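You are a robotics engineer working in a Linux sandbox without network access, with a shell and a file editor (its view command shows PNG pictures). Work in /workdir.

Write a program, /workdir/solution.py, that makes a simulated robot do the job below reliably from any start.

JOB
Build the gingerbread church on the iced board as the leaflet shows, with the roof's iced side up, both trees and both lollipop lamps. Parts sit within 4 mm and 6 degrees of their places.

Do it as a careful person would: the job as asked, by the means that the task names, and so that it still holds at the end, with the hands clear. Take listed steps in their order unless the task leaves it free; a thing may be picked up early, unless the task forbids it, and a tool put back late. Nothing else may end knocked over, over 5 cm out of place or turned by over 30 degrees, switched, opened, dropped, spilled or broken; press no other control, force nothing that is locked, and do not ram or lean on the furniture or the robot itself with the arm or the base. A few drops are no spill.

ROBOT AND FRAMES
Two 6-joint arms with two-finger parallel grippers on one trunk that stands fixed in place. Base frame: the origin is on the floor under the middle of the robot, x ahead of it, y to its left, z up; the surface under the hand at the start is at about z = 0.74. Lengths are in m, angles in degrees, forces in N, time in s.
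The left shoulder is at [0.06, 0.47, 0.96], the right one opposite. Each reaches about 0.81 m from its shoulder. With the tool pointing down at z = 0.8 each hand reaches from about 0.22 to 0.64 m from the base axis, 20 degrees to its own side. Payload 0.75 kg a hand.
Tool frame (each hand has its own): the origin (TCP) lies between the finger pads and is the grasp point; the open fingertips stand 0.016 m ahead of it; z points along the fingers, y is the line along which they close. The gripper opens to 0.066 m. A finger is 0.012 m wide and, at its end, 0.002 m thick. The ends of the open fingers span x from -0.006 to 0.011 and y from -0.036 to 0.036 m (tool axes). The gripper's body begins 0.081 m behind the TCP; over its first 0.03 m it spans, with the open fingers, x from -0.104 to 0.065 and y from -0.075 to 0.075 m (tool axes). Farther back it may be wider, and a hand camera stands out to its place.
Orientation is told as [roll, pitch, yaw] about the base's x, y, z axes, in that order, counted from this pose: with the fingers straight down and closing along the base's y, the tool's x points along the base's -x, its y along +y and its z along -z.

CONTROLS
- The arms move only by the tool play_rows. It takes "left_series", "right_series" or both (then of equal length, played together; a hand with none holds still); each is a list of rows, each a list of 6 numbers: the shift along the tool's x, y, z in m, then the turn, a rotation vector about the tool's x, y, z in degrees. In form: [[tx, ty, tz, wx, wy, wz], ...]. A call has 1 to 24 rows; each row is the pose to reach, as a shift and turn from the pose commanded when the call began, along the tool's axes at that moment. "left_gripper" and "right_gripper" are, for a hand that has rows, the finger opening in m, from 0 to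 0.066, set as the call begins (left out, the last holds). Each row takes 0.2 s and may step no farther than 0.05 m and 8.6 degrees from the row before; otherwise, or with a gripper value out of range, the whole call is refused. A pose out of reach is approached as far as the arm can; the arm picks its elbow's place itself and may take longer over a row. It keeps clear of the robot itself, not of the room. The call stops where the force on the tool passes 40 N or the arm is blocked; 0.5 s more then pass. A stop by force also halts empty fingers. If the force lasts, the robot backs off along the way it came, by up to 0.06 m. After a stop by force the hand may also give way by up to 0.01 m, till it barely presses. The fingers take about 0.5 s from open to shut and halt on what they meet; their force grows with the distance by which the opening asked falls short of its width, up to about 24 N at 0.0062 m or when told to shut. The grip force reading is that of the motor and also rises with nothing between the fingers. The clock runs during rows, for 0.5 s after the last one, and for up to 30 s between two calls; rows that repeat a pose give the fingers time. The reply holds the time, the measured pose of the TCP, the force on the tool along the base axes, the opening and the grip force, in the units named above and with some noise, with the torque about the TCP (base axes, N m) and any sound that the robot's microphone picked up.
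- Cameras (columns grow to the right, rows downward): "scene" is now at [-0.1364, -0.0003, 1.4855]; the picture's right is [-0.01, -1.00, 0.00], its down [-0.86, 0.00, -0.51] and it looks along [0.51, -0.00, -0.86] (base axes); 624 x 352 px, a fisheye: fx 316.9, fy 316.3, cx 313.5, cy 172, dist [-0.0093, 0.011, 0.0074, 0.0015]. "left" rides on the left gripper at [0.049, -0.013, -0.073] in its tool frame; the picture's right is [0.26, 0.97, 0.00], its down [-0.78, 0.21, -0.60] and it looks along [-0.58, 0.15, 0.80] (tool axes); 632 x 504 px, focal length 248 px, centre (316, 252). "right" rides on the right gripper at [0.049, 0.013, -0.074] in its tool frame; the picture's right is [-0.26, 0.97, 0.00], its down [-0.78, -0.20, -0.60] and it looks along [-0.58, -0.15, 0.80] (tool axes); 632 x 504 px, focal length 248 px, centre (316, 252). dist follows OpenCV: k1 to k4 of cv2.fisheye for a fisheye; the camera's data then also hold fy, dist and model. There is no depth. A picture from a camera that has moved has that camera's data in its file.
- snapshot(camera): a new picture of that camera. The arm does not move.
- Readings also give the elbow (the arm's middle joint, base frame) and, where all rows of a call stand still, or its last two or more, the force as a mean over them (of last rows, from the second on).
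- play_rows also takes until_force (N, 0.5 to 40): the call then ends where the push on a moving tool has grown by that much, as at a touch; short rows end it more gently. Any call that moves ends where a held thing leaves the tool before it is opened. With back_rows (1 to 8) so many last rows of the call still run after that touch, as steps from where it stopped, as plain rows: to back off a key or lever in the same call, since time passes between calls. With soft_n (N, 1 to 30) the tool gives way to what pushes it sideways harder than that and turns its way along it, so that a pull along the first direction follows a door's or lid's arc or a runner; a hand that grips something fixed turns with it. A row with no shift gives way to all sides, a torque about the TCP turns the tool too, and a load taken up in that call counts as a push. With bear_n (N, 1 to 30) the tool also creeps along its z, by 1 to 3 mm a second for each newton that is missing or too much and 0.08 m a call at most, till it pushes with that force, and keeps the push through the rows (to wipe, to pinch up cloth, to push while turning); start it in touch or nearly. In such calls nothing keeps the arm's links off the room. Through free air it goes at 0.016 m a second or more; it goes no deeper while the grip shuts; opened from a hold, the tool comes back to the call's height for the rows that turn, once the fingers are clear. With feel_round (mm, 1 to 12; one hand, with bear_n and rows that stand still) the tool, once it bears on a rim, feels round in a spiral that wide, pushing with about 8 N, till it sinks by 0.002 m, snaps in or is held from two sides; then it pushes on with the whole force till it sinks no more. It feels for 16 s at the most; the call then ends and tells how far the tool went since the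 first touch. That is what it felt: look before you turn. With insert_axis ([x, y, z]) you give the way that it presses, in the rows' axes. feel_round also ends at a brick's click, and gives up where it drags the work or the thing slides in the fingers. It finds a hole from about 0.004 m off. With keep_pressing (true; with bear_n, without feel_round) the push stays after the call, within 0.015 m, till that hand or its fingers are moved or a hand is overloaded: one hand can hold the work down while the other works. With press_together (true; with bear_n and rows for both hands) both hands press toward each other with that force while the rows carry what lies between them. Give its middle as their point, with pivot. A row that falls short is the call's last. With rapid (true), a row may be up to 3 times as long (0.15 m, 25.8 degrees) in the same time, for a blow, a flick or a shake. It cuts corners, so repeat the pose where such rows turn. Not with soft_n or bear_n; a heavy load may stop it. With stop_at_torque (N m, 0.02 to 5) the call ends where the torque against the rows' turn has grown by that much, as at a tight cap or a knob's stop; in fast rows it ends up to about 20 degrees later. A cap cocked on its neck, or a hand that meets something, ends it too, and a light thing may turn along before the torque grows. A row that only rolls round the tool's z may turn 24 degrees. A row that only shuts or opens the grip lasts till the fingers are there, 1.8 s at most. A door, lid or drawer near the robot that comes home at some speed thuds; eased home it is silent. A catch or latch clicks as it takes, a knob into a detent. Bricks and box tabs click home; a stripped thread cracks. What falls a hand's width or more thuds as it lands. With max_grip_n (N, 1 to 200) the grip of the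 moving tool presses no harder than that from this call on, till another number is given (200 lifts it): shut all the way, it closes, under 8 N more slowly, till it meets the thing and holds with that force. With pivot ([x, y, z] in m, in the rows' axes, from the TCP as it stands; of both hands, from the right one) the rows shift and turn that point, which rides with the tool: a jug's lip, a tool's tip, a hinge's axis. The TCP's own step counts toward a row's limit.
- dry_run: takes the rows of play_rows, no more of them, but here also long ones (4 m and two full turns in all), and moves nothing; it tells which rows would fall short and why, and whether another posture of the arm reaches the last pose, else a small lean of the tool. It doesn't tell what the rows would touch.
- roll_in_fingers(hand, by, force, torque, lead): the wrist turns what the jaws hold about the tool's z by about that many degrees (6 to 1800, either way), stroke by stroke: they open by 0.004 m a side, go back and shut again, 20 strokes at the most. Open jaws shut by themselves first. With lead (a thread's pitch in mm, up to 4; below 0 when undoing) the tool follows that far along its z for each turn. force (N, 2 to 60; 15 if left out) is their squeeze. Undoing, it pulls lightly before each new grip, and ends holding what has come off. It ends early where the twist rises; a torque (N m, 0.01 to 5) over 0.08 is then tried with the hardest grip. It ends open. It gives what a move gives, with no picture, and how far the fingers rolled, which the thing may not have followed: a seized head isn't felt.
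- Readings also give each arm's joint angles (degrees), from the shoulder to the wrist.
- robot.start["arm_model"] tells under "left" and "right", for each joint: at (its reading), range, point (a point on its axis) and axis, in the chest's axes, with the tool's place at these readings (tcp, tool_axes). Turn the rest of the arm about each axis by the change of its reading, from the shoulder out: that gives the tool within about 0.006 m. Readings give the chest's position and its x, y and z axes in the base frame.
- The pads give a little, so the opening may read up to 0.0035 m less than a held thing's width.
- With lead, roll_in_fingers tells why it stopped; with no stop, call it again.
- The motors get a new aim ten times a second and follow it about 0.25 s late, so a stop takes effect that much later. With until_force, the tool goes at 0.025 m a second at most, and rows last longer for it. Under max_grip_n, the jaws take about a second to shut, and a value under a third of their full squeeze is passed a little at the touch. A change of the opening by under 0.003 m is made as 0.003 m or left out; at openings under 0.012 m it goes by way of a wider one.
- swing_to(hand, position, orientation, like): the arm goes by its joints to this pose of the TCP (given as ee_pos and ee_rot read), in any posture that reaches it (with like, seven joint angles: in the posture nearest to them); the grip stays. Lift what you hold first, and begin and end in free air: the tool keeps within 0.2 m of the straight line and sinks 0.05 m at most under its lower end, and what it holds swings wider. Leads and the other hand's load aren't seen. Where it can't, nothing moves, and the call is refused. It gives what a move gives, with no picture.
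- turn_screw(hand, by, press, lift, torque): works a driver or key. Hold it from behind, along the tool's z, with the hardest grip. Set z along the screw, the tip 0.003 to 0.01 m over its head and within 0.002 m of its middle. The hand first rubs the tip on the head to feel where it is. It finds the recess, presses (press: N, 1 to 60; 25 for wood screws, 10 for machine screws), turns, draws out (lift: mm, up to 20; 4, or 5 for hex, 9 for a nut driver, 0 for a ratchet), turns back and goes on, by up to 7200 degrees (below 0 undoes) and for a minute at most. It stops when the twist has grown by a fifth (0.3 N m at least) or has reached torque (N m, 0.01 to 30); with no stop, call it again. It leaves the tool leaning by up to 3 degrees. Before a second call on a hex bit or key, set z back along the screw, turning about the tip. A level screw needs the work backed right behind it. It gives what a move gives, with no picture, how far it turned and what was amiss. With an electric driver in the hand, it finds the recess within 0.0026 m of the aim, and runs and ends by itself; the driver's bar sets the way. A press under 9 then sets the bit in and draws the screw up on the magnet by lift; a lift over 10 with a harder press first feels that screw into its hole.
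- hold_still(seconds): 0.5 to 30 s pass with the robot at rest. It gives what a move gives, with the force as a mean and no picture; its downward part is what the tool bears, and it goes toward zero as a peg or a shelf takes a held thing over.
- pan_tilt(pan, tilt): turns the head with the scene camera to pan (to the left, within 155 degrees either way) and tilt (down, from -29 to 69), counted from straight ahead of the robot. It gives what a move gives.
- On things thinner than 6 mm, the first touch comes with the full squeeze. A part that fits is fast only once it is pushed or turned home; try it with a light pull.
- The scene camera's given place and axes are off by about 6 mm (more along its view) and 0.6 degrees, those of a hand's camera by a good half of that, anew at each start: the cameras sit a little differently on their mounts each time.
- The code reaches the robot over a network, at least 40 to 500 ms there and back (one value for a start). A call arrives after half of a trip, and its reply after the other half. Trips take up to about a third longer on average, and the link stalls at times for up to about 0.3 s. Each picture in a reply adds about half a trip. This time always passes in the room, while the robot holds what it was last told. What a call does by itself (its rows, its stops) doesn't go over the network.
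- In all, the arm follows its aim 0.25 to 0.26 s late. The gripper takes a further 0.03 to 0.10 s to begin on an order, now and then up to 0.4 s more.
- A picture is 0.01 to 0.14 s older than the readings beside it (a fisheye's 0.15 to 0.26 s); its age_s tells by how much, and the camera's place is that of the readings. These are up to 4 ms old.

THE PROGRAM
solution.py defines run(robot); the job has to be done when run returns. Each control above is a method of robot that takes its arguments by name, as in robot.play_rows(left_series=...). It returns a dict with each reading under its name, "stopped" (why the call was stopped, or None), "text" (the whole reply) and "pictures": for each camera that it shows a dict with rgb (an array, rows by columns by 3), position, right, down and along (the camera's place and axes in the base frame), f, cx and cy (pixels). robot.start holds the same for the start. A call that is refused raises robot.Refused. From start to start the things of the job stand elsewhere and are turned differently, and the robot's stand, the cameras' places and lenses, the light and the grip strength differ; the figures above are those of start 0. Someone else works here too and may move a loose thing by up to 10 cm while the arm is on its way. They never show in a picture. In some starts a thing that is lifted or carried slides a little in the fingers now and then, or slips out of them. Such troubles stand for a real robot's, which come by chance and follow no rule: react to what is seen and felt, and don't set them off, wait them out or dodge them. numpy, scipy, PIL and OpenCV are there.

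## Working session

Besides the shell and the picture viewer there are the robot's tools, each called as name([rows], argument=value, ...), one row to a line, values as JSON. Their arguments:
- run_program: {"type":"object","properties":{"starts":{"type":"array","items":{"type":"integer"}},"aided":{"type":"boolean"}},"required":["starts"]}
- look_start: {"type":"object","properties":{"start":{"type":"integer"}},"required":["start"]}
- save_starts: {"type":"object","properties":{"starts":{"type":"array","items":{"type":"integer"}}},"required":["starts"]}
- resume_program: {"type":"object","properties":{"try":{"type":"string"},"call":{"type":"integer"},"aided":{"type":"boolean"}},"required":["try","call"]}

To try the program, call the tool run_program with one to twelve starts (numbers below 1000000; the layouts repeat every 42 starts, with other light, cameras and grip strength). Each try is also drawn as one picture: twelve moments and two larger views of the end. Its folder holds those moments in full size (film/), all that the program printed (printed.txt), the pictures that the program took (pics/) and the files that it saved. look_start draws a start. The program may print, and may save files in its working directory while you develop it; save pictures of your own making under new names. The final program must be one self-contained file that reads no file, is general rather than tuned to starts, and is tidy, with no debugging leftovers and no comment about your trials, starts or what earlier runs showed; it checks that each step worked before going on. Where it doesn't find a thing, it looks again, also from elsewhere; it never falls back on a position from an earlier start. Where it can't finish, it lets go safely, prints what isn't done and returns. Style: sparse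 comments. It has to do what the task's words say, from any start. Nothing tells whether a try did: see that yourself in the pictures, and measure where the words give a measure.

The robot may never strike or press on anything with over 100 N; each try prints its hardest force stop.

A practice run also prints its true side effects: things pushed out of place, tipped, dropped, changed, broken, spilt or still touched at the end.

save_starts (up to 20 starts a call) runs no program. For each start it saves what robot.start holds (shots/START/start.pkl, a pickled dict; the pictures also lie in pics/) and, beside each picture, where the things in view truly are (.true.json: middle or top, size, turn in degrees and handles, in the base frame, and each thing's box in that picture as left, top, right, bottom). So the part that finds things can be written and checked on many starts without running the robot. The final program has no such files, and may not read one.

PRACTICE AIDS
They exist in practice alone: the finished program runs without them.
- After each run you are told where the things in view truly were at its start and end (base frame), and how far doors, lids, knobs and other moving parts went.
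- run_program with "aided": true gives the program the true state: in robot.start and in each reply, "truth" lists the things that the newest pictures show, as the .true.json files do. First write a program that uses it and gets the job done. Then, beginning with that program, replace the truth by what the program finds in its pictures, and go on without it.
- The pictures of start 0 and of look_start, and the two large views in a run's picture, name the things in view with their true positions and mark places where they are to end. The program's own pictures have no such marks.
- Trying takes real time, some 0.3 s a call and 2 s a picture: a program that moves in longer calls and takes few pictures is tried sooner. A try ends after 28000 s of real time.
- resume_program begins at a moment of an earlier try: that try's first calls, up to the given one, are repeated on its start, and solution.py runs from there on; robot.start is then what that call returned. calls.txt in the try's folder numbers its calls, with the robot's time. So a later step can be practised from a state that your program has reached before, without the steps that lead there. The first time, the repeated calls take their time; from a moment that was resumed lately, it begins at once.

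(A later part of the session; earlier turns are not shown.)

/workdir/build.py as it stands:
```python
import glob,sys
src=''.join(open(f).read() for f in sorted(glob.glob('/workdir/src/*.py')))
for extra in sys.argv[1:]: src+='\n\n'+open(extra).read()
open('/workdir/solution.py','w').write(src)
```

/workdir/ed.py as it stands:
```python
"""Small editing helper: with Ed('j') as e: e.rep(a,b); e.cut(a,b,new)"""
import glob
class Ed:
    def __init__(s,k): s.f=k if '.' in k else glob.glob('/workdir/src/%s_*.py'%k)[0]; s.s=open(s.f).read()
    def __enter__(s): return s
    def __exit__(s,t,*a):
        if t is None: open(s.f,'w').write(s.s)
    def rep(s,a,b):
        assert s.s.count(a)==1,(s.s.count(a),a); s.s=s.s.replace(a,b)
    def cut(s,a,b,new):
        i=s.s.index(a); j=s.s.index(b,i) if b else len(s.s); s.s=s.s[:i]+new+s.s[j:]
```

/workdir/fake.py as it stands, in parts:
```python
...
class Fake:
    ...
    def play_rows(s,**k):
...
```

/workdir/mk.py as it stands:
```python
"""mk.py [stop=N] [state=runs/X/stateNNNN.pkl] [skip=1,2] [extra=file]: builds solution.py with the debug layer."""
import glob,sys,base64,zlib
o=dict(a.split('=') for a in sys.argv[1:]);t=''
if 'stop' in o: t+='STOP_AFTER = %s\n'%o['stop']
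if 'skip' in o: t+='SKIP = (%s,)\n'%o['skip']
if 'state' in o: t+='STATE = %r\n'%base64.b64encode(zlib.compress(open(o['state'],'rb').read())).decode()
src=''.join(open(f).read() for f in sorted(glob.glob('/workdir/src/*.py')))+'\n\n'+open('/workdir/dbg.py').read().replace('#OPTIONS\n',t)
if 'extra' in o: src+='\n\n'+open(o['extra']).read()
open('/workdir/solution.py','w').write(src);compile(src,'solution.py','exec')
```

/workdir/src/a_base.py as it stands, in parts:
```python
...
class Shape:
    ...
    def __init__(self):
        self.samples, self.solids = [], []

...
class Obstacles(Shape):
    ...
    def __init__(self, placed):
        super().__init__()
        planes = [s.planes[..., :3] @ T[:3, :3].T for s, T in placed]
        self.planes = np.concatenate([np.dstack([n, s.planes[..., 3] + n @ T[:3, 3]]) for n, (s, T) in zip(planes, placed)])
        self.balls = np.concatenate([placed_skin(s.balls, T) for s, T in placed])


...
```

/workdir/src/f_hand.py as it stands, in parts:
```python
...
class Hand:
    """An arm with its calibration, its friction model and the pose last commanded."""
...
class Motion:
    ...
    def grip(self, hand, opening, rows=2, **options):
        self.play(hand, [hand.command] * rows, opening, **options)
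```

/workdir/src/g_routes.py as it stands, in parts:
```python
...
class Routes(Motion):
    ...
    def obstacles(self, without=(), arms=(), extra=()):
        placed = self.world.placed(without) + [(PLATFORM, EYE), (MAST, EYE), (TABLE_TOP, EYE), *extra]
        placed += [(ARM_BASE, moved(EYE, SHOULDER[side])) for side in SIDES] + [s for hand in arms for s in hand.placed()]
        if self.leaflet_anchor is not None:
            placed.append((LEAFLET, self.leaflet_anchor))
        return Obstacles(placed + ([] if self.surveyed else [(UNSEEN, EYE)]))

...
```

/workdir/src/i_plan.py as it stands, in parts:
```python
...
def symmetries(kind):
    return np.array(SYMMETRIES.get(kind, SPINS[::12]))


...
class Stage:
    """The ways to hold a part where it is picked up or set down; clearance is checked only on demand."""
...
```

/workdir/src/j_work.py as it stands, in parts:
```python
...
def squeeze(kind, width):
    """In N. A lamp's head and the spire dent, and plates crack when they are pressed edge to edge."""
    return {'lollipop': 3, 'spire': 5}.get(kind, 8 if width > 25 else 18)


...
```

```bash
cd /workdir && python3 - <<'E'
from ed import Ed
with Ed('i') as e:
    e.rep('''    def __init__(self, hands, poses, extras, G, widths, openings, lift, obstacles):
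        self.hands, self.poses, self.widths, self.openings, self.obstacles = hands, poses, widths, openings, obstacles
''','''    def __init__(self, hands, poses, extras, G, widths, openings, lift, obstacles, graze=0.8):
        self.hands, self.poses, self.widths, self.openings = hands, poses, widths, openings
        self.obstacles, self.graze = obstacles, graze
''')
    e.rep("if least < -0.8 or cost","if least < -self.graze or cost")
    e.rep('''        return Stage(self.hands, part.pose @ upright @ symmetries(part.kind), costs, G, widths, openings, lift, self.obstacles([part]))
''','''        return Stage(self.hands, part.pose @ upright @ symmetries(part.kind), costs, G, widths, openings, lift,
                     self.obstacles([part]), 0.8 if part.parent else 2.8)
''')
with Ed('j') as e:
    e.rep('''        if width < Hand.THIN:
            self.grip(hand, 2.9, 5, max_grip_n=200)  # Told to shut, the fingers would meet so thin a thing with full force.
        else:
            self.grip(hand, 0, 6, max_grip_n=squeeze(body.kind, width))
''','''        # Told to shut, the fingers would meet a thin stick with their full force.
        opening, limit = (2.9, 200) if width < Hand.THIN else (0, squeeze(body.kind, width))
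        with contextlib.suppress(Failed):
            self.grip(hand, opening, 6, max_grip_n=limit)
''')
E
python3 build.py; python3 fake2.py 18 050_start47 050_start48 050_start45 050_start52 050_start70 > tmp/o1 2>&1 & python3 fake2.py 18 050_start60 050_start62 050_start80 050_start81 050_start53 050_start56 > tmp/o2 2>&1; wait; cat tmp/o1 tmp/o2; sed -n '/^class Obstacles/,/^class Scenery/p' src/a_base.py; sed -n '/def clearance/,/^$/p' src/a_base.py | head -30
```

```text
050_start47 5 [-171.   -4.    7.] [-210.   -1.   34.] LRL L 8s
050_start48 6 [-174.  106.    6.] [ 52. 277.  -1.] L LR 5s
050_start45 3 [-193.  -13.    8.] [-118.   -9.    9.] LR LR 12s
050_start52 10 [-187.  -13.    9.] [-134.  297.   -1.] LR LRL 10s
050_start70 28 [-165.  -10.    8.] [-212.  -39.    4.] LR LR 9s
050_start60 18 [-113.  -20.    2.] [-187.  162.    6.] L LRL noview 9s
050_start62 20 [-25. 237.   6.] [-225.   31.    8.] LR LR 9s
050_start80 38 [-170.  302.   -2.] [-181.  -23.    7.] LR L 7s
050_start81 39 [-190.   -1.    6.] [-207.  165.    6.] LR LRL 9s
050_start53 11 [-178.   98.    6.] [-211.  239.   -1.] L L 4s
050_start56 14 [ 36. 298.  -2.] [-191.  229.    2.] LR L 9s
class Obstacles(Shape):
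    """The solids of several placed shapes."""

    def __init__(self, placed):
        super().__init__()
        planes = [s.planes[..., :3] @ T[:3, :3].T for s, T in placed]
        self.planes = np.concatenate([np.dstack([n, s.planes[..., 3] + n @ T[:3, 3]]) for n, (s, T) in zip(planes, placed)])
        self.balls = np.concatenate([placed_skin(s.balls, T) for s, T in placed])


def placed_skin(skin, T):
    return np.c_[apply(T, skin[:, :3]), skin[:, 3]]


class Scenery:
    def clearance(self, skin, T=EYE, reach=25):
        """The least distance in mm between the solids and a skin at the pose T."""
        return (self.distance(apply(T, skin[:, :3]), reach * MM + skin[:, 3]) - skin[:, 3]).min() / MM
```

```bash
cd /workdir && python3 mk.py && cp -r src bak/src_051
```

```text
(no output)
```

run_program(starts=[45,52,70,56,80,81,47,60], aided=true)

```text
start 45: the program ran to its end; ended at 2642 s after 973 calls; force stops 0; side effects: none; picture: runs/051_start45/film.png
truly, at the start (base frame, m): iced cake board middle [0.405, 0.03, 0.751], turned -90.0 degrees; gingerbread gable middle [0.46, 0.43, 0.804], turned 0.0 degrees; nave wall middle [0.46, 0.296, 0.781], turned 0.0 degrees; roof panel middle [0.29, 0.43, 0.785], turned 0.0 degrees; tower wall middle [0.506, -0.162, 0.81], turned 5.0 degrees; tower wall middle [0.517, -0.296, 0.81], turned 5.0 degrees; cookie tree half middle [0.391, -0.172, 0.779], turned 5.0 degrees; cookie tree half middle [0.402, -0.306, 0.785], turned 5.0 degrees; lollipop middle [0.267, 0.218, 0.757], turned -19.0 degrees; gingerbread gable middle [0.46, 0.364, 0.804], turned 0.0 degrees; nave wall middle [0.46, 0.23, 0.781], turned 0.0 degrees; roof panel middle [0.29, 0.364, 0.785], turned 0.0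 degrees; tower wall middle [0.511, -0.228, 0.81], turned 5.0 degrees; tower wall middle [0.523, -0.362, 0.81], turned 5.0 degrees; cookie tree half middle [0.397, -0.238, 0.779], turned 5.0 degrees; cookie tree half middle [0.408, -0.371, 0.785], turned 5.0 degrees
truly, at the end (base frame, m): iced cake board middle [0.361, 0.032, 0.751], turned -90.0 degrees; gingerbread gable middle [0.391, -0.068, 0.806], turned -180.0 degrees; nave wall middle [0.351, -0.013, 0.783], turned 90.0 degrees; roof panel middle [0.361, -0.013, 0.836], turned -90.0 degrees; tower wall middle [0.39, 0.086, 0.812], turned 0.0 degrees; tower wall middle [0.411, 0.106, 0.812], turned 90.0 degrees; cookie tree half middle [0.292, 0.012, 0.781], turned -90.0 degrees; cookie tree half middle [0.292, 0.013, 0.787], turned 180.0 degrees; lollipop middle [0.293, 0.142, 0.784], turned 19.0 degrees; nave wall middle [0.431, -0.013, 0.783], turned 90.0 degrees; roof panel middle [0.42, -0.011, 0.836], turned 90.0 degrees; tower wall middle [0.39, 0.126, 0.812], turned 179.0 degrees; tower wall middle [0.37, 0.106, 0.812], turned -89.0 degrees; cookie tree half middle [0.292, -0.066, 0.781], turned -90.0 degrees; cookie tree half middle [0.293, -0.066, 0.787], turned 1.0 degrees; lollipop middle [0.292, 0.082, 0.784], turned -15.0 degrees
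calls 973 real 2226 s cpu 397

start 52: the program ran to its end; ended at 914 s after 260 calls; force stops 0; side effects: church cross is still touched; picture: runs/051_start52/film.png
truly, at the start (base frame, m): iced cake board middle [0.474, 0.139, 0.751], turned -90.0 degrees; gingerbread gable middle [0.51, 0.53, 0.804], turned 0.0 degrees; nave wall middle [0.51, 0.396, 0.781], turned 0.0 degrees; roof panel middle [0.34, 0.53, 0.785], turned 0.0 degrees; tower wall middle [0.522, -0.067, 0.81], turned 0.0 degrees; tower wall middle [0.522, -0.201, 0.81], turned 0.0 degrees; cookie tree half middle [0.407, -0.067, 0.779], turned 0.0 degrees; cookie tree half middle [0.407, -0.201, 0.785], turned 0.0 degrees; lollipop middle [0.323, 0.317, 0.757], turned -32.0 degrees; gingerbread gable middle [0.51, 0.464, 0.804], turned 0.0 degrees; nave wall middle [0.51, 0.33, 0.781], turned 0.0 degrees; roof panel middle [0.34, 0.464, 0.785], turned 0.0 degrees; tower wall middle [0.522, -0.133, 0.81], turned 0.0 degrees; tower wall middle [0.522, -0.267, 0.81], turned 0.0 degrees; cookie tree half middle [0.407, -0.133, 0.779], turned 0.0 degrees; cookie tree half middle [0.407, -0.267, 0.785], turned 0.0 degrees
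truly, at the end (base frame, m): iced cake board middle [0.244, 0.3, 0.751], turned -103.0 degrees; gingerbread gable middle [0.518, 0.616, 0.804], turned -13.0 degrees; nave wall middle [0.488, 0.486, 0.781], turned -13.0 degrees; roof panel middle [0.353, 0.655, 0.785], turned -13.0 degrees; tower wall middle [0.361, 0.118, 0.81], turned 12.0 degrees; tower wall middle [0.389, -0.013, 0.81], turned 12.0 degrees; cookie tree half middle [0.249, 0.095, 0.779], turned 12.0 degrees; cookie tree half middle [0.276, -0.037, 0.785], turned 12.0 degrees; lollipop middle [0.293, 0.459, 0.754], turned -51.0 degrees; gingerbread gable middle [0.503, 0.552, 0.804], turned -13.0 degrees; nave wall middle [0.473, 0.421, 0.781], turned -13.0 degrees; roof panel middle [0.338, 0.591, 0.785], turned -13.0 degrees; tower wall middle [0.375, 0.053, 0.81], turned 12.0 degrees; tower wall middle [0.398, -0.079, 0.81], turned 12.0 degrees; cookie tree half middle [0.263, 0.03, 0.779], turned 12.0 degrees; cookie tree half middle [0.308, -0.097, 0.785], turned 12.0 degrees
Trying again: the gable is not where it was
rom_above
    if self.find_big(self.picture('scene', self.head), body):
       ~~~~~~~~~~~~~^^^^^^^^^^^^^^^^^^^^^^^^^^^^^^^^^^^^^^^^
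  File "solution.py", line 1216, in find_big
    points, T, spans = template(standing), shift(500, 300 if body is self.trays[0] else -100, 748), (220, 330, 36)
                       ~~~~~~~~^^^^^^^^^^
  File "solution.py", line 1149, in template
    return (np.concatenate([apply(T, SHAPES[kind].core[:24]) for kind, T in items]),
            ~~~~~~~~~~~~~~^^^^^^^^^^^^^^^^^^^^^^^^^^^^^^^^^^^^^^^^^^^^^^^^^^^^^^^^^
ValueError: need at least one array to concatenate

calls 260 real 1061 s cpu 374

start 70: the program ran to its end; ended at 1967 s after 612 calls; force stops 0; side effects: none; picture: runs/051_start70/film.png
truly, at the start (base frame, m): iced cake board middle [0.489, 0.032, 0.751], turned -88.0 degrees; gingerbread gable middle [0.51, 0.43, 0.804], turned 0.0 degrees; nave wall middle [0.51, 0.296, 0.781], turned 0.0 degrees; roof panel middle [0.34, 0.43, 0.785], turned 0.0 degrees; tower wall middle [0.534, -0.166, 0.81], turned 2.0 degrees; tower wall middle [0.54, -0.299, 0.81], turned 2.0 degrees; cookie tree half middle [0.419, -0.17, 0.779], turned 2.0 degrees; cookie tree half middle [0.425, -0.304, 0.785], turned 2.0 degrees; lollipop middle [0.298, 0.191, 0.751], turned 145.0 degrees; gingerbread gable middle [0.51, 0.364, 0.804], turned 0.0 degrees; nave wall middle [0.51, 0.23, 0.781], turned 0.0 degrees; roof panel middle [0.34, 0.364, 0.785], turned 0.0 degrees; tower wall middle [0.537, -0.232, 0.81], turned 2.0 degrees; tower wall middle [0.543, -0.365, 0.81], turned 2.0 degrees; cookie tree half middle [0.422, -0.236, 0.779], turned 2.0 degrees; cookie tree half middle [0.428, -0.37, 0.785], turned 2.0 degrees
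truly, at the end (base frame, m): iced cake board middle [0.358, 0.035, 0.751], turned -87.0 degrees; gingerbread gable middle [0.393, -0.064, 0.806], turned -177.0 degrees; nave wall middle [0.35, -0.012, 0.783], turned 93.0 degrees; roof panel middle [0.34, 0.43, 0.785], turned 0.0 degrees; tower wall middle [0.387, 0.069, 0.809], turned 3.0 degrees; tower wall middle [0.543, 0.145, 0.747], turned -137.0 degrees; cookie tree half middle [0.419, -0.17, 0.779], turned 2.0 degrees; cookie tree half middle [0.425, -0.304, 0.785], turned 2.0 degrees; lollipop middle [0.389, 0.537, 0.749], turned 90.0 degrees; gingerbread gable middle [0.388, 0.043, 0.806], turned 3.0 degrees; nave wall middle [0.431, -0.008, 0.783], turned -87.0 degrees; roof panel middle [0.34, 0.364, 0.785], turned 0.0 degrees; tower wall middle [0.385, 0.095, 0.801], turned 3.0 degrees; tower wall middle [0.543, -0.365, 0.81], turned 2.0 degrees; cookie tree half middle [0.422, -0.236, 0.779], turned 2.0 degrees; cookie tree half middle [0.428, -0.37, 0.785], turned 2.0 degrees
Trying again: things do not look as expected around the held upper tower wall
Trying again: the lower tower wall was not found
Trying again: the lower tower wall was not found
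Trying again: the lower tower wall was not found
Giving up: the lower tower wall could not be put in its place
Not done: lower tower wall is not in its place.
Not done: lower tower wall is not in its place.
Not done: upper tower wall is not in its place.
Not done: upper tower wall is not in its place.
Not done: roof panel is not in its place.
Not done: roof panel is not in its place.
Not done: cap is not in its place.
Not done: candy cane is not in its place.
Not done: spire is not in its place.
Not done: cross is not in its place.
Not done: lower tree half is not in its place.
Not done: lower tree half is not in its place.
Not done: upper tree half is not in its place.
Not done: upper tree half is not in its place.
Not done: lollipop is not in its place.
Not done: lollipop is not in its place.
calls 612 real 1915 s cpu 461

start 56: the program ran to its end; ended at 3111 s after 1093 calls; force stops 0; side effects: none; picture: runs/051_start56/film.png
truly, at the start (base frame, m): iced cake board middle [0.459, -0.025, 0.751], turned -89.0 degrees; gingerbread gable middle [0.51, 0.38, 0.804], turned 0.0 degrees; nave wall middle [0.51, 0.246, 0.781], turned 0.0 degrees; roof panel middle [0.34, 0.38, 0.785], turned 0.0 degrees; tower wall middle [0.532, -0.215, 0.81], turned 1.0 degrees; tower wall middle [0.534, -0.349, 0.81], turned 1.0 degrees; cookie tree half middle [0.417, -0.216, 0.779], turned 1.0 degrees; cookie tree half middle [0.419, -0.35, 0.785], turned 1.0 degrees; lollipop middle [0.361, 0.123, 0.749], turned 100.0 degrees; gingerbread gable middle [0.51, 0.314, 0.804], turned 0.0 degrees; nave wall middle [0.51, 0.18, 0.781], turned 0.0 degrees; roof panel middle [0.34, 0.314, 0.785], turned 0.0 degrees; tower wall middle [0.533, -0.281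, 0.81], turned 1.0 degrees; tower wall middle [0.534, -0.415, 0.81], turned 1.0 degrees; cookie tree half middle [0.418, -0.282, 0.779], turned 1.0 degrees; cookie tree half middle [0.419, -0.416, 0.785], turned 1.0 degrees
truly, at the end (base frame, m): iced cake board middle [0.359, -0.022, 0.751], turned -87.0 degrees; gingerbread gable middle [0.394, -0.12, 0.806], turned 2.0 degrees; nave wall middle [0.351, -0.068, 0.783], turned -87.0 degrees; roof panel middle [0.362, -0.067, 0.836], turned -87.0 degrees; tower wall middle [0.387, 0.035, 0.812], turned 3.0 degrees; tower wall middle [0.406, 0.056, 0.812], turned 94.0 degrees; cookie tree half middle [0.292, -0.045, 0.781], turned -87.0 degrees; cookie tree half middle [0.292, -0.045, 0.787], turned 3.0 degrees; lollipop middle [0.286, 0.084, 0.784], turned -47.0 degrees; nave wall middle [0.431, -0.064, 0.783], turned -87.0 degrees; roof panel middle [0.421, -0.065, 0.836], turned 93.0 degrees; tower wall middle [0.384, 0.075, 0.812], turned 3.0 degrees; tower wall middle [0.365, 0.054, 0.812], turned 94.0 degrees; cookie tree half middle [0.295, -0.123, 0.781], turned -87.0 degrees; cookie tree half middle [0.295, -0.124, 0.787], turned 3.0 degrees; lollipop middle [0.318, 0.063, 0.756], turned -75.0 degrees
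Trying again: the lollipop is not where it was
Trying again: no way to carry the lollipop
Trying again: no way to carry the lollipop
Trying again: no way to carry the lollipop
Trying again: no way to carry the lollipop
Trying again: no way to carry the lollipop
Trying again: no way to carry the lollipop
Giving up: the lollipop could not be put in its place
Not done: lollipop is not in its place.
calls 1093 real 2489 s cpu 504

start 80: the program ran to its end; ended at 3304 s after 1232 calls; force stops 0; side effects: church lamp broken; church lamp broken; picture: runs/051_start80/film.png
truly, at the start (base frame, m): iced cake board middle [0.505, 0.13, 0.751], turned -90.0 degrees; gingerbread gable middle [0.56, 0.53, 0.804], turned 0.0 degrees; nave wall middle [0.56, 0.396, 0.781], turned 0.0 degrees; roof panel middle [0.39, 0.53, 0.785], turned 0.0 degrees; tower wall middle [0.585, -0.061, 0.81], turned 6.0 degrees; tower wall middle [0.598, -0.194, 0.81], turned 6.0 degrees; cookie tree half middle [0.471, -0.072, 0.779], turned 6.0 degrees; cookie tree half middle [0.484, -0.205, 0.785], turned 6.0 degrees; lollipop middle [0.379, 0.307, 0.757], turned 89.0 degrees; gingerbread gable middle [0.56, 0.464, 0.804], turned 0.0 degrees; nave wall middle [0.56, 0.33, 0.781], turned 0.0 degrees; roof panel middle [0.39, 0.464, 0.785], turned 0.0 degrees; tower wall middle [0.592, -0.126, 0.81], turned 6.0 degrees; tower wall middle [0.605, -0.26, 0.81], turned 6.0 degrees; cookie tree half middle [0.477, -0.138, 0.779], turned 6.0 degrees; cookie tree half middle [0.49, -0.271, 0.785], turned 6.0 degrees
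truly, at the end (base frame, m): iced cake board middle [0.395, 0.13, 0.751], turned -90.0 degrees; nave wall middle [0.386, 0.084, 0.783], turned -90.0 degrees; roof panel middle [0.395, 0.084, 0.836], turned -90.0 degrees; tower wall middle [0.425, 0.185, 0.812], turned -180.0 degrees; tower wall middle [0.446, 0.204, 0.812], turned 90.0 degrees; cookie tree half middle [0.326, 0.111, 0.781], turned 90.0 degrees; cookie tree half middle [0.326, 0.11, 0.787], turned 179.0 degrees; lollipop middle [0.535, -0.364, 0.745], turned -135.0 degrees; gingerbread gable middle [0.425, 0.139, 0.806], turned 0.0 degrees; roof panel middle [0.455, 0.084, 0.836], turned 90.0 degrees; tower wall middle [0.425, 0.224, 0.812], turned 179.0 degrees; tower wall middle [0.406, 0.205, 0.812], turned 89.0 degrees; cookie tree half middle [0.325, 0.032, 0.781], turned 90.0 degrees; cookie tree half middle [0.325, 0.032, 0.787], turned 179.0 degrees; lollipop middle [0.326, 0.175, 0.783], turned 114.0 degrees; peppermint stick middle [0.425, 0.085, 0.868], turned -90.0 degrees
Trying again: the fingers missed the lollipop
Trying again: the fingers missed the lollipop
Trying again: a straight move is out of reach
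Trying again: a straight move is out of reach
Trying again: the fingers missed the lollipop
Trying again: the fingers missed the lollipop
Trying again: the fingers missed the lollipop
Giving up: the lollipop could not be put in its place
Not done: lollipop is not in its place.
Not done: lollipop is not in its place.
calls 1232 real 2699 s cpu 440

start 81: the program ran to its end; ended at 2661 s after 1018 calls; force stops 0; side effects: church lamp broken; picture: runs/051_start81/film.png
truly, at the start (base frame, m): iced cake board middle [0.474, 0.181, 0.751], turned -89.0 degrees; gingerbread gable middle [0.51, 0.58, 0.804], turned 0.0 degrees; nave wall middle [0.51, 0.446, 0.781], turned 0.0 degrees; roof panel middle [0.34, 0.58, 0.785], turned 0.0 degrees; tower wall middle [0.535, -0.014, 0.81], turned -1.0 degrees; tower wall middle [0.531, -0.147, 0.81], turned -1.0 degrees; cookie tree half middle [0.42, -0.011, 0.779], turned -1.0 degrees; cookie tree half middle [0.416, -0.145, 0.785], turned -1.0 degrees; gingerbread gable middle [0.51, 0.514, 0.804], turned 0.0 degrees; nave wall middle [0.51, 0.38, 0.781], turned 0.0 degrees; roof panel middle [0.34, 0.514, 0.785], turned 0.0 degrees; tower wall middle [0.533, -0.08, 0.81], turned -1.0 degrees; tower wall middle [0.53, -0.213, 0.81], turned -1.0 degrees; cookie tree half middle [0.418, -0.077, 0.779], turned -1.0 degrees; cookie tree half middle [0.415, -0.211, 0.785], turned -1.0 degrees; lollipop middle [0.321, 0.38, 0.757], turned -34.0 degrees
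truly, at the end (base frame, m): iced cake board middle [0.35, 0.182, 0.751], turned -88.0 degrees; nave wall middle [0.341, 0.136, 0.783], turned -88.0 degrees; roof panel middle [0.351, 0.136, 0.836], turned -88.0 degrees; tower wall middle [0.378, 0.238, 0.812], turned 2.0 degrees; tower wall middle [0.398, 0.258, 0.812], turned 91.0 degrees; cookie tree half middle [0.282, 0.16, 0.781], turned 91.0 degrees; cookie tree half middle [0.282, 0.161, 0.787], turned -179.0 degrees; lollipop middle [0.528, 0.195, 0.748], turned -24.0 degrees; gingerbread gable middle [0.379, 0.193, 0.806], turned 2.0 degrees; roof panel middle [0.41, 0.138, 0.836], turned 92.0 degrees; tower wall middle [0.377, 0.277, 0.812], turned -178.0 degrees; tower wall middle [0.358, 0.257, 0.812], turned -88.0 degrees; cookie tree half middle [0.285, 0.081, 0.781], turned 92.0 degrees; cookie tree half middle [0.285, 0.081, 0.787], turned -178.0 degrees; peppermint stick middle [0.381, 0.142, 0.868], turned -88.0 degrees; tower cap middle [0.379, 0.256, 0.878], turned -178.0 degrees
Trying again: the lollipop is not where it was
Trying again: the fingers missed the lollipop
Trying again: things do not look as expected around the held lollipop
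Trying again: no free way for the left arm
Trying again: no free way for the left arm
Trying again: no free way for the left arm
Trying again: no free way for the left arm
Giving up: the lollipop could not be put in its place
Not done: lollipop is not in its place.
Not done: lollipop is not in its place.
calls 1018 real 2255 s cpu 385

start 47: the program ran to its end; ended at 2558 s after 1007 calls; force stops 0; side effects: none; picture: runs/051_start47/film.png
truly, at the start (base frame, m): iced cake board middle [0.36, 0.137, 0.751], turned 93.0 degrees; gingerbread gable middle [0.46, 0.53, 0.804], turned 0.0 degrees; nave wall middle [0.46, 0.396, 0.781], turned 0.0 degrees; roof panel middle [0.29, 0.53, 0.785], turned 0.0 degrees; tower wall middle [0.484, -0.073, 0.81], turned -3.0 degrees; tower wall middle [0.478, -0.207, 0.81], turned -3.0 degrees; cookie tree half middle [0.369, -0.068, 0.779], turned -3.0 degrees; cookie tree half middle [0.363, -0.202, 0.785], turned -3.0 degrees; lollipop middle [0.25, 0.33, 0.782], turned -90.0 degrees; gingerbread gable middle [0.46, 0.464, 0.804], turned 0.0 degrees; nave wall middle [0.46, 0.33, 0.781], turned 0.0 degrees; roof panel middle [0.29, 0.464, 0.785], turned 0.0 degrees; tower wall middle [0.481, -0.139, 0.81], turned -3.0 degrees; tower wall middle [0.474, -0.273, 0.81], turned -3.0 degrees; cookie tree half middle [0.366, -0.134, 0.779], turned -3.0 degrees; cookie tree half middle [0.36, -0.268, 0.785], turned -3.0 degrees
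truly, at the end (base frame, m): iced cake board middle [0.36, 0.137, 0.751], turned 93.0 degrees; gingerbread gable middle [0.326, 0.235, 0.806], turned -177.0 degrees; nave wall middle [0.369, 0.182, 0.783], turned 93.0 degrees; roof panel middle [0.358, 0.18, 0.836], turned 93.0 degrees; tower wall middle [0.334, 0.081, 0.812], turned 3.0 degrees; tower wall middle [0.314, 0.06, 0.812], turned -87.0 degrees; cookie tree half middle [0.427, 0.16, 0.781], turned -87.0 degrees; cookie tree half middle [0.427, 0.16, 0.787], turned -176.0 degrees; gingerbread gable middle [0.331, 0.125, 0.806], turned -177.0 degrees; nave wall middle [0.288, 0.177, 0.783], turned 93.0 degrees; roof panel middle [0.299, 0.179, 0.836], turned -87.0 degrees; tower wall middle [0.336, 0.041, 0.812], turned 2.0 degrees; cookie tree half middle [0.424, 0.238, 0.781], turned 92.0 degrees; cookie tree half middle [0.424, 0.237, 0.787], turned -177.0 degrees; lollipop middle [0.43, 0.088, 0.784], turned 107.0 degrees; peppermint stick middle [0.328, 0.181, 0.868], turned 93.0 degrees
Trying again: the fingers missed the lollipop
calls 1007 real 2264 s cpu 464

start 60: the program ran to its end; ended at 2689 s after 1046 calls; force stops 0; side effects: church lamp broken; picture: runs/051_start60/film.png
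truly, at the start (base frame, m): iced cake board middle [0.386, 0.13, 0.751], turned -177.0 degrees; gingerbread gable middle [0.46, 0.53, 0.804], turned 0.0 degrees; nave wall middle [0.46, 0.396, 0.781], turned 0.0 degrees; roof panel middle [0.29, 0.53, 0.785], turned 0.0 degrees; tower wall middle [0.492, -0.072, 0.81], turned 2.0 degrees; tower wall middle [0.496, -0.205, 0.81], turned 2.0 degrees; cookie tree half middle [0.377, -0.075, 0.779], turned 2.0 degrees; cookie tree half middle [0.381, -0.209, 0.785], turned 2.0 degrees; gingerbread gable middle [0.46, 0.464, 0.804], turned 0.0 degrees; nave wall middle [0.46, 0.33, 0.781], turned 0.0 degrees; roof panel middle [0.29, 0.464, 0.785], turned 0.0 degrees; tower wall middle [0.494, -0.138, 0.81], turned 2.0 degrees; tower wall middle [0.498, -0.271, 0.81], turned 2.0 degrees; cookie tree half middle [0.379, -0.141, 0.779], turned 2.0 degrees; cookie tree half middle [0.383, -0.275, 0.785], turned 2.0 degrees; lollipop middle [0.347, 0.311, 0.751], turned 7.0 degrees
truly, at the end (base frame, m): iced cake board middle [0.354, 0.13, 0.751], turned -177.0 degrees; gingerbread gable middle [0.257, 0.095, 0.806], turned -87.0 degrees; nave wall middle [0.309, 0.137, 0.783], turned -177.0 degrees; roof panel middle [0.308, 0.127, 0.836], turned -177.0 degrees; tower wall middle [0.411, 0.103, 0.812], turned 93.0 degrees; tower wall middle [0.432, 0.083, 0.812], turned -177.0 degrees; cookie tree half middle [0.331, 0.196, 0.781], turned 3.0 degrees; cookie tree half middle [0.331, 0.195, 0.787], turned 93.0 degrees; lollipop middle [0.495, 0.642, 0.748], turned -54.0 degrees; gingerbread gable middle [0.367, 0.101, 0.806], turned -87.0 degrees; roof panel middle [0.313, 0.068, 0.836], turned 3.0 degrees;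 tower wall middle [0.451, 0.106, 0.812], turned 92.0 degrees; tower wall middle [0.431, 0.123, 0.812], turned -177.0 degrees; cookie tree half middle [0.253, 0.192, 0.781], turned 3.0 degrees; cookie tree half middle [0.253, 0.193, 0.787], turned -87.0 degrees; lollipop middle [0.406, 0.206, 0.784], turned -123.0 degrees
Trying again: the lollipop is not where it was
Trying again: the lollipop is not where it was
Trying again: the lollipop is not where it was
Trying again: no free way for the left arm
Trying again: no free way for the left arm
Trying again: no free way for the left arm
Trying again: no free way for the left arm
Giving up: the lollipop could not be put in its place
Not done: lollipop is not in its place.
Not done: lollipop is not in its place.
calls 1046 real 2322 s cpu 480
```

```bash
cd /workdir && cat lg.sh; for s in 80 81 60 56 45 47; do echo "== $s"; awk '/===== 18/{f=1} f' runs/051_start$s/log.txt | grep -E "=====|plan |grip|FAILED|!!|placed|lose|search|take|straighten" | cut -c1-170 | sed 's/  */ /g' | head -60; done > tmp/o1; sed -n '1,/== 81/p' tmp/o1
```

```text
#!/bin/bash
# lg.sh RUN from to : compact log; K=regex of bodies to keep in look lines
awk -v a=${2:-0} -v b=${3:-99999} '$1>=a && $1<=b' runs/$1/log.txt | grep -v uncertainty | sed -E 's/ +/ /g; s/^ ?([0-9]+) [0-9]+ [0-9]+/\1/; s/\[ /[/g' | python3 -c "
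import sys,re,os
K=os.environ.get('K')
for l in sys.stdin:
    l=l.rstrip()
    if K and ' look ' in l: l=' '.join(w for w in l.split() if ':' not in w or re.match(K,w))
    l=re.sub(r'(-?\d+\.\d) (-?\d+\.\d) (-?\d+\.\d) deg\] f',r'] f',l).replace(' mm ]',']')
    print(l[:int(os.environ.get('W',150))])"
== 80
 810 2078 1730 ===== 18 lollipop
 812 2081 1734 plan l [-9. 8. 5.] dir [ 0.65 -0.57 0.5 ] > r [-1. -2. 64.] dir [ 0.47 0.53 -0.71] release [ 0.0 0.0 4.2 mm 0.0 -0.0 116.4 deg] 
 817 2098 1742 grip l 13 -> 12.7 0.0 N 
 820 2104 1745 !! play_rows stopped in row 4 (left hand): the held thing left the tool; the commanded pose is now the measured one None ['stopped in row 4 (left hand): t
 821 2105 1745 FAILED in grip the left arm stopped: stopped in row 4 (left hand): the held thing left the tool; the commanded pose is now the measured one
 821 2105 1745 take lollipop [ -0.2 0.0 1.2 mm -0.0 -0.1 0.0 deg] (11.2s)
 822 2107 1748 plan l [-9. 8. 6.] dir [ 0.65 -0.57 0.5 ] > r [-1. -1. 64.] dir [ 0.5 0.5 -0.71] release [ 0.0 0.0 4.2 mm 0.0 0.0 120.0 deg] 
 830 2139 1775 grip r 34 -> 33.5 0.0 N 
 837 2155 1785 grip r 0 -> 17.3 4.5 N 
 837 2155 1785 take lollipop [ 1.3 -0.0 1.9 mm -0.0 0.2 -0.0 deg] (19.0s)
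 838 2157 1786 grip l 5.1 -> 5.7 0.0 N 
 839 2158 1787 grip l 20 -> 19.7 0.1 N 
 842 2169 1794 plan r [-1. -1. 62.] dir [ 0.5 0.5 -0.71] release [ 0.0 0.0 4.2 mm 0.0 0.0 120.0 deg] 
 867 2236 1854 grip r 20.2 -> 20.3 0.1 N 
 868 2237 1855 grip r 27 -> 27.3 0.1 N 
 871 2240 1860 placed 18 lollipop [ -0.3 -0.4 -0.1 mm 3.0 13.0 0.4 deg] true-est -
 884 2288 1891 grip l 34 -> 34.0 0.1 N 
 887 2295 1895 grip l 0 -> 14.9 4.2 N 
 887 2295 1895 take lollipop [ -1.3 0.0 1.9 mm 0.0 -0.3 0.0 deg] (13.2s)
 911 2355 1948 grip l 17.8 -> 17.8 0.0 N 
 912 2356 1949 grip l 27 -> 26.7 0.0 N 
 915 2359 1957 straighten lollipop [ -2.2 -2.2 -9.3 mm 3.2 14.4 0.2 deg] (90.7s)
 919 2378 1964 ===== 18 lollipop
 919 2378 1964 plan l [-1. -3. 58.] dir [ 0.06 0.25 -0.97] release [ 0.0 -0.0 4.2 mm -0.0 0.0 57.5 deg] 
 923 2392 1971 grip l 34 -> 34.8 0.1 N 
 926 2400 1975 grip l 0 -> 7.3 13.7 N 
 928 2402 1977 grip l 34 -> 34.3 0.0 N 
 929 2405 1979 FAILED in close_on the fingers missed the lollipop
 929 2405 1979 FAILED in take the fingers missed the lollipop
 929 2405 1979 FAILED in carry the fingers missed the lollipop
 938 2440 2007 ===== 18 lollipop
 938 2440 2007 plan l [ 0. 2. 60.] dir [ 0.08 0.49 -0.87] release [ 0.0 0.0 4.2 mm 0.0 0.0 23.8 deg] 
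 942 2455 2015 grip l 34 -> 32.9 0.1 N 
 945 2463 2020 grip l 0 -> 8.9 26.9 N 
 947 2466 2022 grip l 34 -> 34.6 0.1 N 
 948 2468 2023 FAILED in close_on the fingers missed the lollipop
 948 2468 2023 FAILED in take the fingers missed the lollipop
 948 2468 2023 FAILED in carry the fingers missed the lollipop
 953 2488 2039 ===== 18 lollipop
 955 2492 2046 plan l [-11. -3. 22.] dir [0.93 0.27 0.26] > r [ 0. -1. 61.] dir [ 0.2 -0.68 -0.71] release [ 0.0 -0.0 4.2 mm -0.0 0.0 -121.1 deg] 
 959 2504 2051 grip l 20 -> 21.1 0.1 N 
 962 2510 2055 grip l 2.9 -> 4.1 6.6 N 
 962 2510 2055 take lollipop [ 0.6 0.0 0.6 mm -0.0 -0.0 -0.0 deg] (8.3s)
 963 2513 2057 plan l [-10. -3. 23.] dir [0.93 0.27 0.26] > r [ 0. -1. 61.] dir [-0. -0.71 -0.71] release [ 0.0 0.0 4.2 mm -0.0 0.0 -105.0 deg] 
 972 2540 2077 grip r 34 -> 32.9 0.0 N 
 975 2547 2081 grip r 0 -> 15.1 3.5 N 
 975 2547 2081 take lollipop [ 0.1 0.0 1.7 mm -0.0 -0.2 0.0 deg] (9.7s)
 976 2549 2081 grip l 7.300000000000001 -> 8.1 0.0 N 
 977 2550 2083 grip l 20 -> 20.0 0.0 N 
 981 2566 2093 plan r [ 0. -3. 60.] dir [-0. -0.71 -0.7 ] release [ 0.0 -0.0 4.2 mm -0.0 0.0 -105.0 deg] 
1039 2735 2262 FAILED in peck a straight move is out of reach
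1040 2737 2263 FAILED in seat a straight move is out of reach
1044 2754 2273 ===== 18 lollipop
1044 2754 2274 plan r [-0. -5. 51.] dir [-0.04 -0.52 -0.85] > l [-9. 0. 13.] dir [ 0.97 -0. 0.26] > r [ 0. 5. 67.] dir [ 0. -0.71 -0.71] release [ 0.0 -0.0 4.
1052 2778 2292 grip l 20 -> 19.7 0.2 N 
1055 2784 2295 !! play_rows stopped in row 2 (left hand): the held thing left the tool; the commanded pose is now the measured one None ['stopped in row 2 (left hand): t
1056 2785 2296 FAILED in grip the left arm stopped: stopped in row 2 (left hand): the held thing left the tool; the commanded pose is now the measured one
1056 2785 2296 take lollipop [ 1.2 0.0 2.1 mm 0.0 0.4 0.0 deg] (10.8s)
1057 2787 2297 grip r 16.4 -> 16.5 0.1 N 
1058 2788 2298 grip r 34 -> 33.5 0.1 N 
== 81
```

```bash
cd /workdir && grep -E "grip . 2.9|left the tool; the commanded pose is now the measured one None" runs/05[01]_*/log.txt | cut -c1-130 | sed 's/  */ /g'; ./lg.sh 051_start80 812 822; cat > solution.py <<'E'
def run(robot):
    for k in range(7):
        r = robot.play_rows(left_series=[[0] * 6], **(dict(left_gripper=0.0029, max_grip_n=200) if k == 0 else {}))
        print(r['left_opening'], r['left_gripper_force'], r['left_ft_force'], r.get('sound'), r['stopped'])
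E
```

```text
runs/050_start52/log.txt: 43 113 219 grip l 2.9 -> 4.3 3.8 N 
runs/050_start70/log.txt: 45 116 233 !! play_rows stopped in row 4 (left hand): the held thing left the tool; the commanded po
runs/050_start80/log.txt: 43 106 205 grip l 2.9 -> 4.1 6.4 N 
runs/051_start45/log.txt: 815 2170 1857 grip l 2.9 -> 3.8 6.6 N 
runs/051_start45/log.txt: 873 2338 1981 grip l 2.9 -> 4.1 4.8 N 
runs/051_start47/log.txt: 756 1849 1707 grip l 2.9 -> 3.3 2.4 N 
runs/051_start47/log.txt: 919 2333 2080 grip l 2.9 -> 4.1 4.4 N 
runs/051_start52/log.txt: 102 311 341 grip l 2.9 -> 4.2 5.2 N 
runs/051_start56/log.txt: 840 2315 1926 grip l 2.9 -> 5.2 4.4 N 
runs/051_start60/log.txt: 852 2132 1895 !! play_rows stopped in row 4 (right hand): the held thing left the tool; the commanded p
runs/051_start60/log.txt:1009 2585 2251 !! play_rows stopped in row 2 (right hand): the held thing left the tool; the commanded p
runs/051_start70/log.txt: 46 128 177 !! play_rows stopped in row 5 (left hand): the held thing left the tool; the commanded po
runs/051_start80/log.txt: 820 2104 1745 !! play_rows stopped in row 4 (left hand): the held thing left the tool; the commanded po
runs/051_start80/log.txt: 962 2510 2055 grip l 2.9 -> 4.1 6.6 N 
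runs/051_start80/log.txt:1055 2784 2295 !! play_rows stopped in row 2 (left hand): the held thing left the tool; the commanded po
runs/051_start80/log.txt:1176 3139 2581 grip l 2.9 -> 3.8 0.2 N 
runs/051_start80/log.txt:1196 3204 2629 grip l 2.9 -> 3.0 0.1 N 
runs/051_start80/log.txt:1217 3269 2675 grip l 2.9 -> 3.8 0.1 N 
runs/051_start81/log.txt: 841 2138 1864 grip l 2.9 -> 3.6 4.1 N 
runs/051_start81/log.txt: 854 2176 1892 !! play_rows stopped in row 3 (left hand): the held thing left the tool; the commanded po
runs/051_start81/log.txt: 982 2563 2183 !! play_rows stopped in row 4 (right hand): the held thing left the tool; the commanded p
812 look l bo0:65/51 letr1:69/447 nawa3:50/78 ga5:75/47 ropa7:47/46 lotowa11:62/110 uptowa12:63/119 uptowa13:64/65 lo21:75/108 lo22:77/99
812 confirm lollipop True true-est [-41.6 8.9 -0.2] tilt 90 yaw 89.0
812 plan l [-9. 8. 5.] dir [0.65 -0.57 0.5 ] > r [-1. -2. 64.] dir [0.47 0.53 -0.71] release [0.0 0.0 4.2 mm 0.0 -0.0 116.4 deg]
816 look l bo0:74/37 letr1:57/91 lotowa11:57/122 uptowa12:86/67 uptowa13:68/135 lo21:81/39 lo22:60/58
817 grip l 13 -> 12.7 0.0 N
818 line l off [-0.6 0.4 0.1] f [-1.9 0.4 3.1]
819 line l off [-1.3 0.4 -1.8] f [-2.9 1.2 4.9]
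820 !! play_rows stopped in row 4 (left hand): the held thing left the tool; the commanded pose is now the measured one None ['stopped in row 4 (left 
821 anchor left adrift False off [-0. 0.05 -0.02 -0.17 0.21 -0.08]
821 FAILED in grip the left arm stopped: stopped in row 4 (left hand): the held thing left the tool; the commanded pose is now the measured one
821 take lollipop [-0.2 0.0 1.2 mm -0.0 -0.1 0.0 deg] (11.2s)
822 line l off [1.4 -1.7 -0.5] f [2. -1.8 -6.2]
822 plan l [-9. 8. 6.] dir [0.65 -0.57 0.5 ] > r [-1. -1. 64.] dir [0.5 0.5 -0.71] release [0.0 0.0 4.2 mm 0.0 0.0 120.0 deg]
```

resume_program(try="051_start70", call=45)

```text
start 70: the program ran to its end; ended at 134 s after 7 calls; force stops 0; side effects: church lamp is still touched; picture: runs/052_start70/film.png
truly, at the start (base frame, m): iced cake board middle [0.489, 0.032, 0.751], turned -88.0 degrees; gingerbread gable middle [0.51, 0.43, 0.804], turned 0.0 degrees; nave wall middle [0.51, 0.296, 0.781], turned 0.0 degrees; roof panel middle [0.34, 0.43, 0.785], turned 0.0 degrees; tower wall middle [0.534, -0.166, 0.81], turned 2.0 degrees; tower wall middle [0.54, -0.299, 0.81], turned 2.0 degrees; cookie tree half middle [0.419, -0.17, 0.779], turned 2.0 degrees; cookie tree half middle [0.425, -0.304, 0.785], turned 2.0 degrees; lollipop middle [0.298, 0.191, 0.751], turned 145.0 degrees; gingerbread gable middle [0.51, 0.364, 0.804], turned 0.0 degrees; nave wall middle [0.51, 0.23, 0.781], turned 0.0 degrees; roof panel middle [0.34, 0.364, 0.785], turned 0.0 degrees; tower wall middle [0.537, -0.232, 0.81], turned 2.0 degrees; tower wall middle [0.543, -0.365, 0.81], turned 2.0 degrees; cookie tree half middle [0.422, -0.236, 0.779], turned 2.0 degrees; cookie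 tree half middle [0.428, -0.37, 0.785], turned 2.0 degrees
truly, at the end (base frame, m): iced cake board middle [0.489, 0.032, 0.751], turned -88.0 degrees; gingerbread gable middle [0.51, 0.43, 0.804], turned 0.0 degrees; nave wall middle [0.51, 0.296, 0.781], turned 0.0 degrees; roof panel middle [0.34, 0.43, 0.785], turned 0.0 degrees; tower wall middle [0.534, -0.166, 0.81], turned 2.0 degrees; tower wall middle [0.54, -0.299, 0.81], turned 2.0 degrees; cookie tree half middle [0.419, -0.17, 0.779], turned 2.0 degrees; cookie tree half middle [0.425, -0.304, 0.785], turned 2.0 degrees; lollipop middle [0.299, 0.19, 0.752], turned 146.0 degrees; gingerbread gable middle [0.51, 0.364, 0.804], turned 0.0 degrees; nave wall middle [0.51, 0.23, 0.781], turned 0.0 degrees; roof panel middle [0.34, 0.364, 0.785], turned 0.0 degrees; tower wall middle [0.537, -0.232, 0.81], turned 2.0 degrees; tower wall middle [0.543, -0.365, 0.81], turned 2.0 degrees; cookie tree half middle [0.422, -0.236, 0.779], turned 2.0 degrees; cookie tree half middle [0.428, -0.37, 0.785], turned 2.0 degrees
0.003 23.1 [-2.4, 3.1, 2.6] None None
0.003 23.1 [-1.2, 0.4, 0.9] None stopped in row 1 (left hand): the held thing left the tool; the commanded pose is now the measured one
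0.003 22.6 [-2.1, 1.5, 0.3] None None
0.003 22.8 [-1.4, 1.4, -0.8] None None
0.003 23.1 [-1.1, 1.6, 0.1] None None
0.003 23.1 [-1.3, 0.9, -0.5] None None
0.003 23.2 [-1.4, 1.2, -0.2] None None
```

```bash
cd /workdir && cat > solution.py <<'E'
def run(robot):
    for g in (4.0, 3.7, 3.4, 3.1, 2.9, 2.6):
        out = []
        for k in range(10):
            r0 = robot.play_rows(left_series=[[0] * 6] * 2, left_gripper=0.009 if k % 2 else 0.013, max_grip_n=200)
            r = robot.play_rows(left_series=[[0] * 6] * 3, left_gripper=g / 1000)
            out.append('%.1f>%.1f/%.1f%s' % (r0['left_opening'] * 1000, r['left_opening'] * 1000, r['left_gripper_force'], '!' * bool(r['stopped'])))
        print(g, *out)
E
```

```text
(no output)
```

resume_program(try="051_start70", call=45)

```text
start 70: the program ran to its end; ended at 328 s after 120 calls; force stops 0; side effects: church lamp is still touched; picture: runs/053_start70/film.png
truly, at the start (base frame, m): iced cake board middle [0.489, 0.032, 0.751], turned -88.0 degrees; gingerbread gable middle [0.51, 0.43, 0.804], turned 0.0 degrees; nave wall middle [0.51, 0.296, 0.781], turned 0.0 degrees; roof panel middle [0.34, 0.43, 0.785], turned 0.0 degrees; tower wall middle [0.534, -0.166, 0.81], turned 2.0 degrees; tower wall middle [0.54, -0.299, 0.81], turned 2.0 degrees; cookie tree half middle [0.419, -0.17, 0.779], turned 2.0 degrees; cookie tree half middle [0.425, -0.304, 0.785], turned 2.0 degrees; lollipop middle [0.298, 0.191, 0.751], turned 145.0 degrees; gingerbread gable middle [0.51, 0.364, 0.804], turned 0.0 degrees; nave wall middle [0.51, 0.23, 0.781], turned 0.0 degrees; roof panel middle [0.34, 0.364, 0.785], turned 0.0 degrees; tower wall middle [0.537, -0.232, 0.81],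 turned 2.0 degrees; tower wall middle [0.543, -0.365, 0.81], turned 2.0 degrees; cookie tree half middle [0.422, -0.236, 0.779], turned 2.0 degrees; cookie tree half middle [0.428, -0.37, 0.785], turned 2.0 degrees
truly, at the end (base frame, m): iced cake board middle [0.489, 0.032, 0.751], turned -88.0 degrees; gingerbread gable middle [0.51, 0.43, 0.804], turned 0.0 degrees; nave wall middle [0.51, 0.296, 0.781], turned 0.0 degrees; roof panel middle [0.34, 0.43, 0.785], turned 0.0 degrees; tower wall middle [0.534, -0.166, 0.81], turned 2.0 degrees; tower wall middle [0.54, -0.299, 0.81], turned 2.0 degrees; cookie tree half middle [0.419, -0.17, 0.779], turned 2.0 degrees; cookie tree half middle [0.425, -0.304, 0.785], turned 2.0 degrees; lollipop middle [0.295, 0.188, 0.752], turned 142.0 degrees; gingerbread gable middle [0.51, 0.364, 0.804], turned 0.0 degrees; nave wall middle [0.51, 0.23, 0.781], turned 0.0 degrees; roof panel middle [0.34, 0.364, 0.785], turned 0.0 degrees; tower wall middle [0.537, -0.232, 0.81], turned 2.0 degrees; tower wall middle [0.543, -0.365, 0.81], turned 2.0 degrees; cookie tree half middle [0.422, -0.236, 0.779], turned 2.0 degrees; cookie tree half middle [0.428, -0.37, 0.785], turned 2.0 degrees
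4.0 12.4>4.3/1.5 8.6>4.3/2.6 13.2>4.3/1.7 8.4>4.6/0.0 13.5>5.1/0.1 10.0>4.3/1.3 13.2>4.9/0.1 10.0>4.3/0.9 13.2>4.6/0.0 8.9>4.3/0.5
3.7 13.2>4.1/2.5 8.1>4.1/2.7 13.2>4.1/2.3 8.1>4.1/2.6 13.2>4.1/2.7 8.1>4.1/2.7 13.2>4.1/3.1 8.1>4.1/3.4 13.2>4.1/2.5 8.1>4.3/2.4
3.4 13.2>3.0/22.8 8.1>4.1/3.0 13.0>4.1/2.7 8.1>4.1/2.6 13.0>3.0/23.3 8.1>4.9/0.0 13.2>4.1/3.1 10.0>3.8/2.4 13.0>4.1/2.9 8.1>4.1/2.2
3.1 13.2>3.8/4.2 9.7>3.0/22.5! 13.0>3.0/22.9 8.1>3.0/22.8 13.0>3.0/23.4 8.1>3.8/3.8 13.0>3.0/23.1 8.1>3.0/23.4 13.0>3.0/22.8 8.1>3.0/23.2
2.9 13.0>3.8/4.6 9.7>3.0/23.0! 13.0>3.8/4.3 9.7>3.0/22.8! 13.0>3.8/4.6 9.7>3.0/22.9! 13.0>3.8/4.4 9.7>3.0/23.5! 13.0>3.8/4.5 9.7>3.0/22.9!
2.6 13.0>3.8/4.3 9.7>3.0/22.8 13.0>3.8/3.8 9.7>2.7/22.8 12.7>3.8/4.8 9.5>3.0/23.3 13.0>3.8/3.9 9.7>3.8/5.6 12.7>3.8/4.7 9.7>3.8/3.5
```

```bash
cd /workdir && cat > solution.py <<'E'
import numpy as np
def run(robot):
    rng = np.random.default_rng(1)
    for g, n in ((3.8, 50), (3.6, 40), (3.45, 30)):
        out = []
        for k in range(n):
            r0 = robot.play_rows(left_series=[[0] * 6] * 1, left_gripper=rng.uniform(0.008, 0.015), max_grip_n=200)
            r = robot.play_rows(left_series=[[0] * 6] * 2, left_gripper=g / 1000)
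            out.append((r['left_gripper_force'], r['left_opening'] * 1000))
        print(g, ' '.join('%.1f/%.1f' % o for o in sorted(out)))
E
```

```text
(no output)
```

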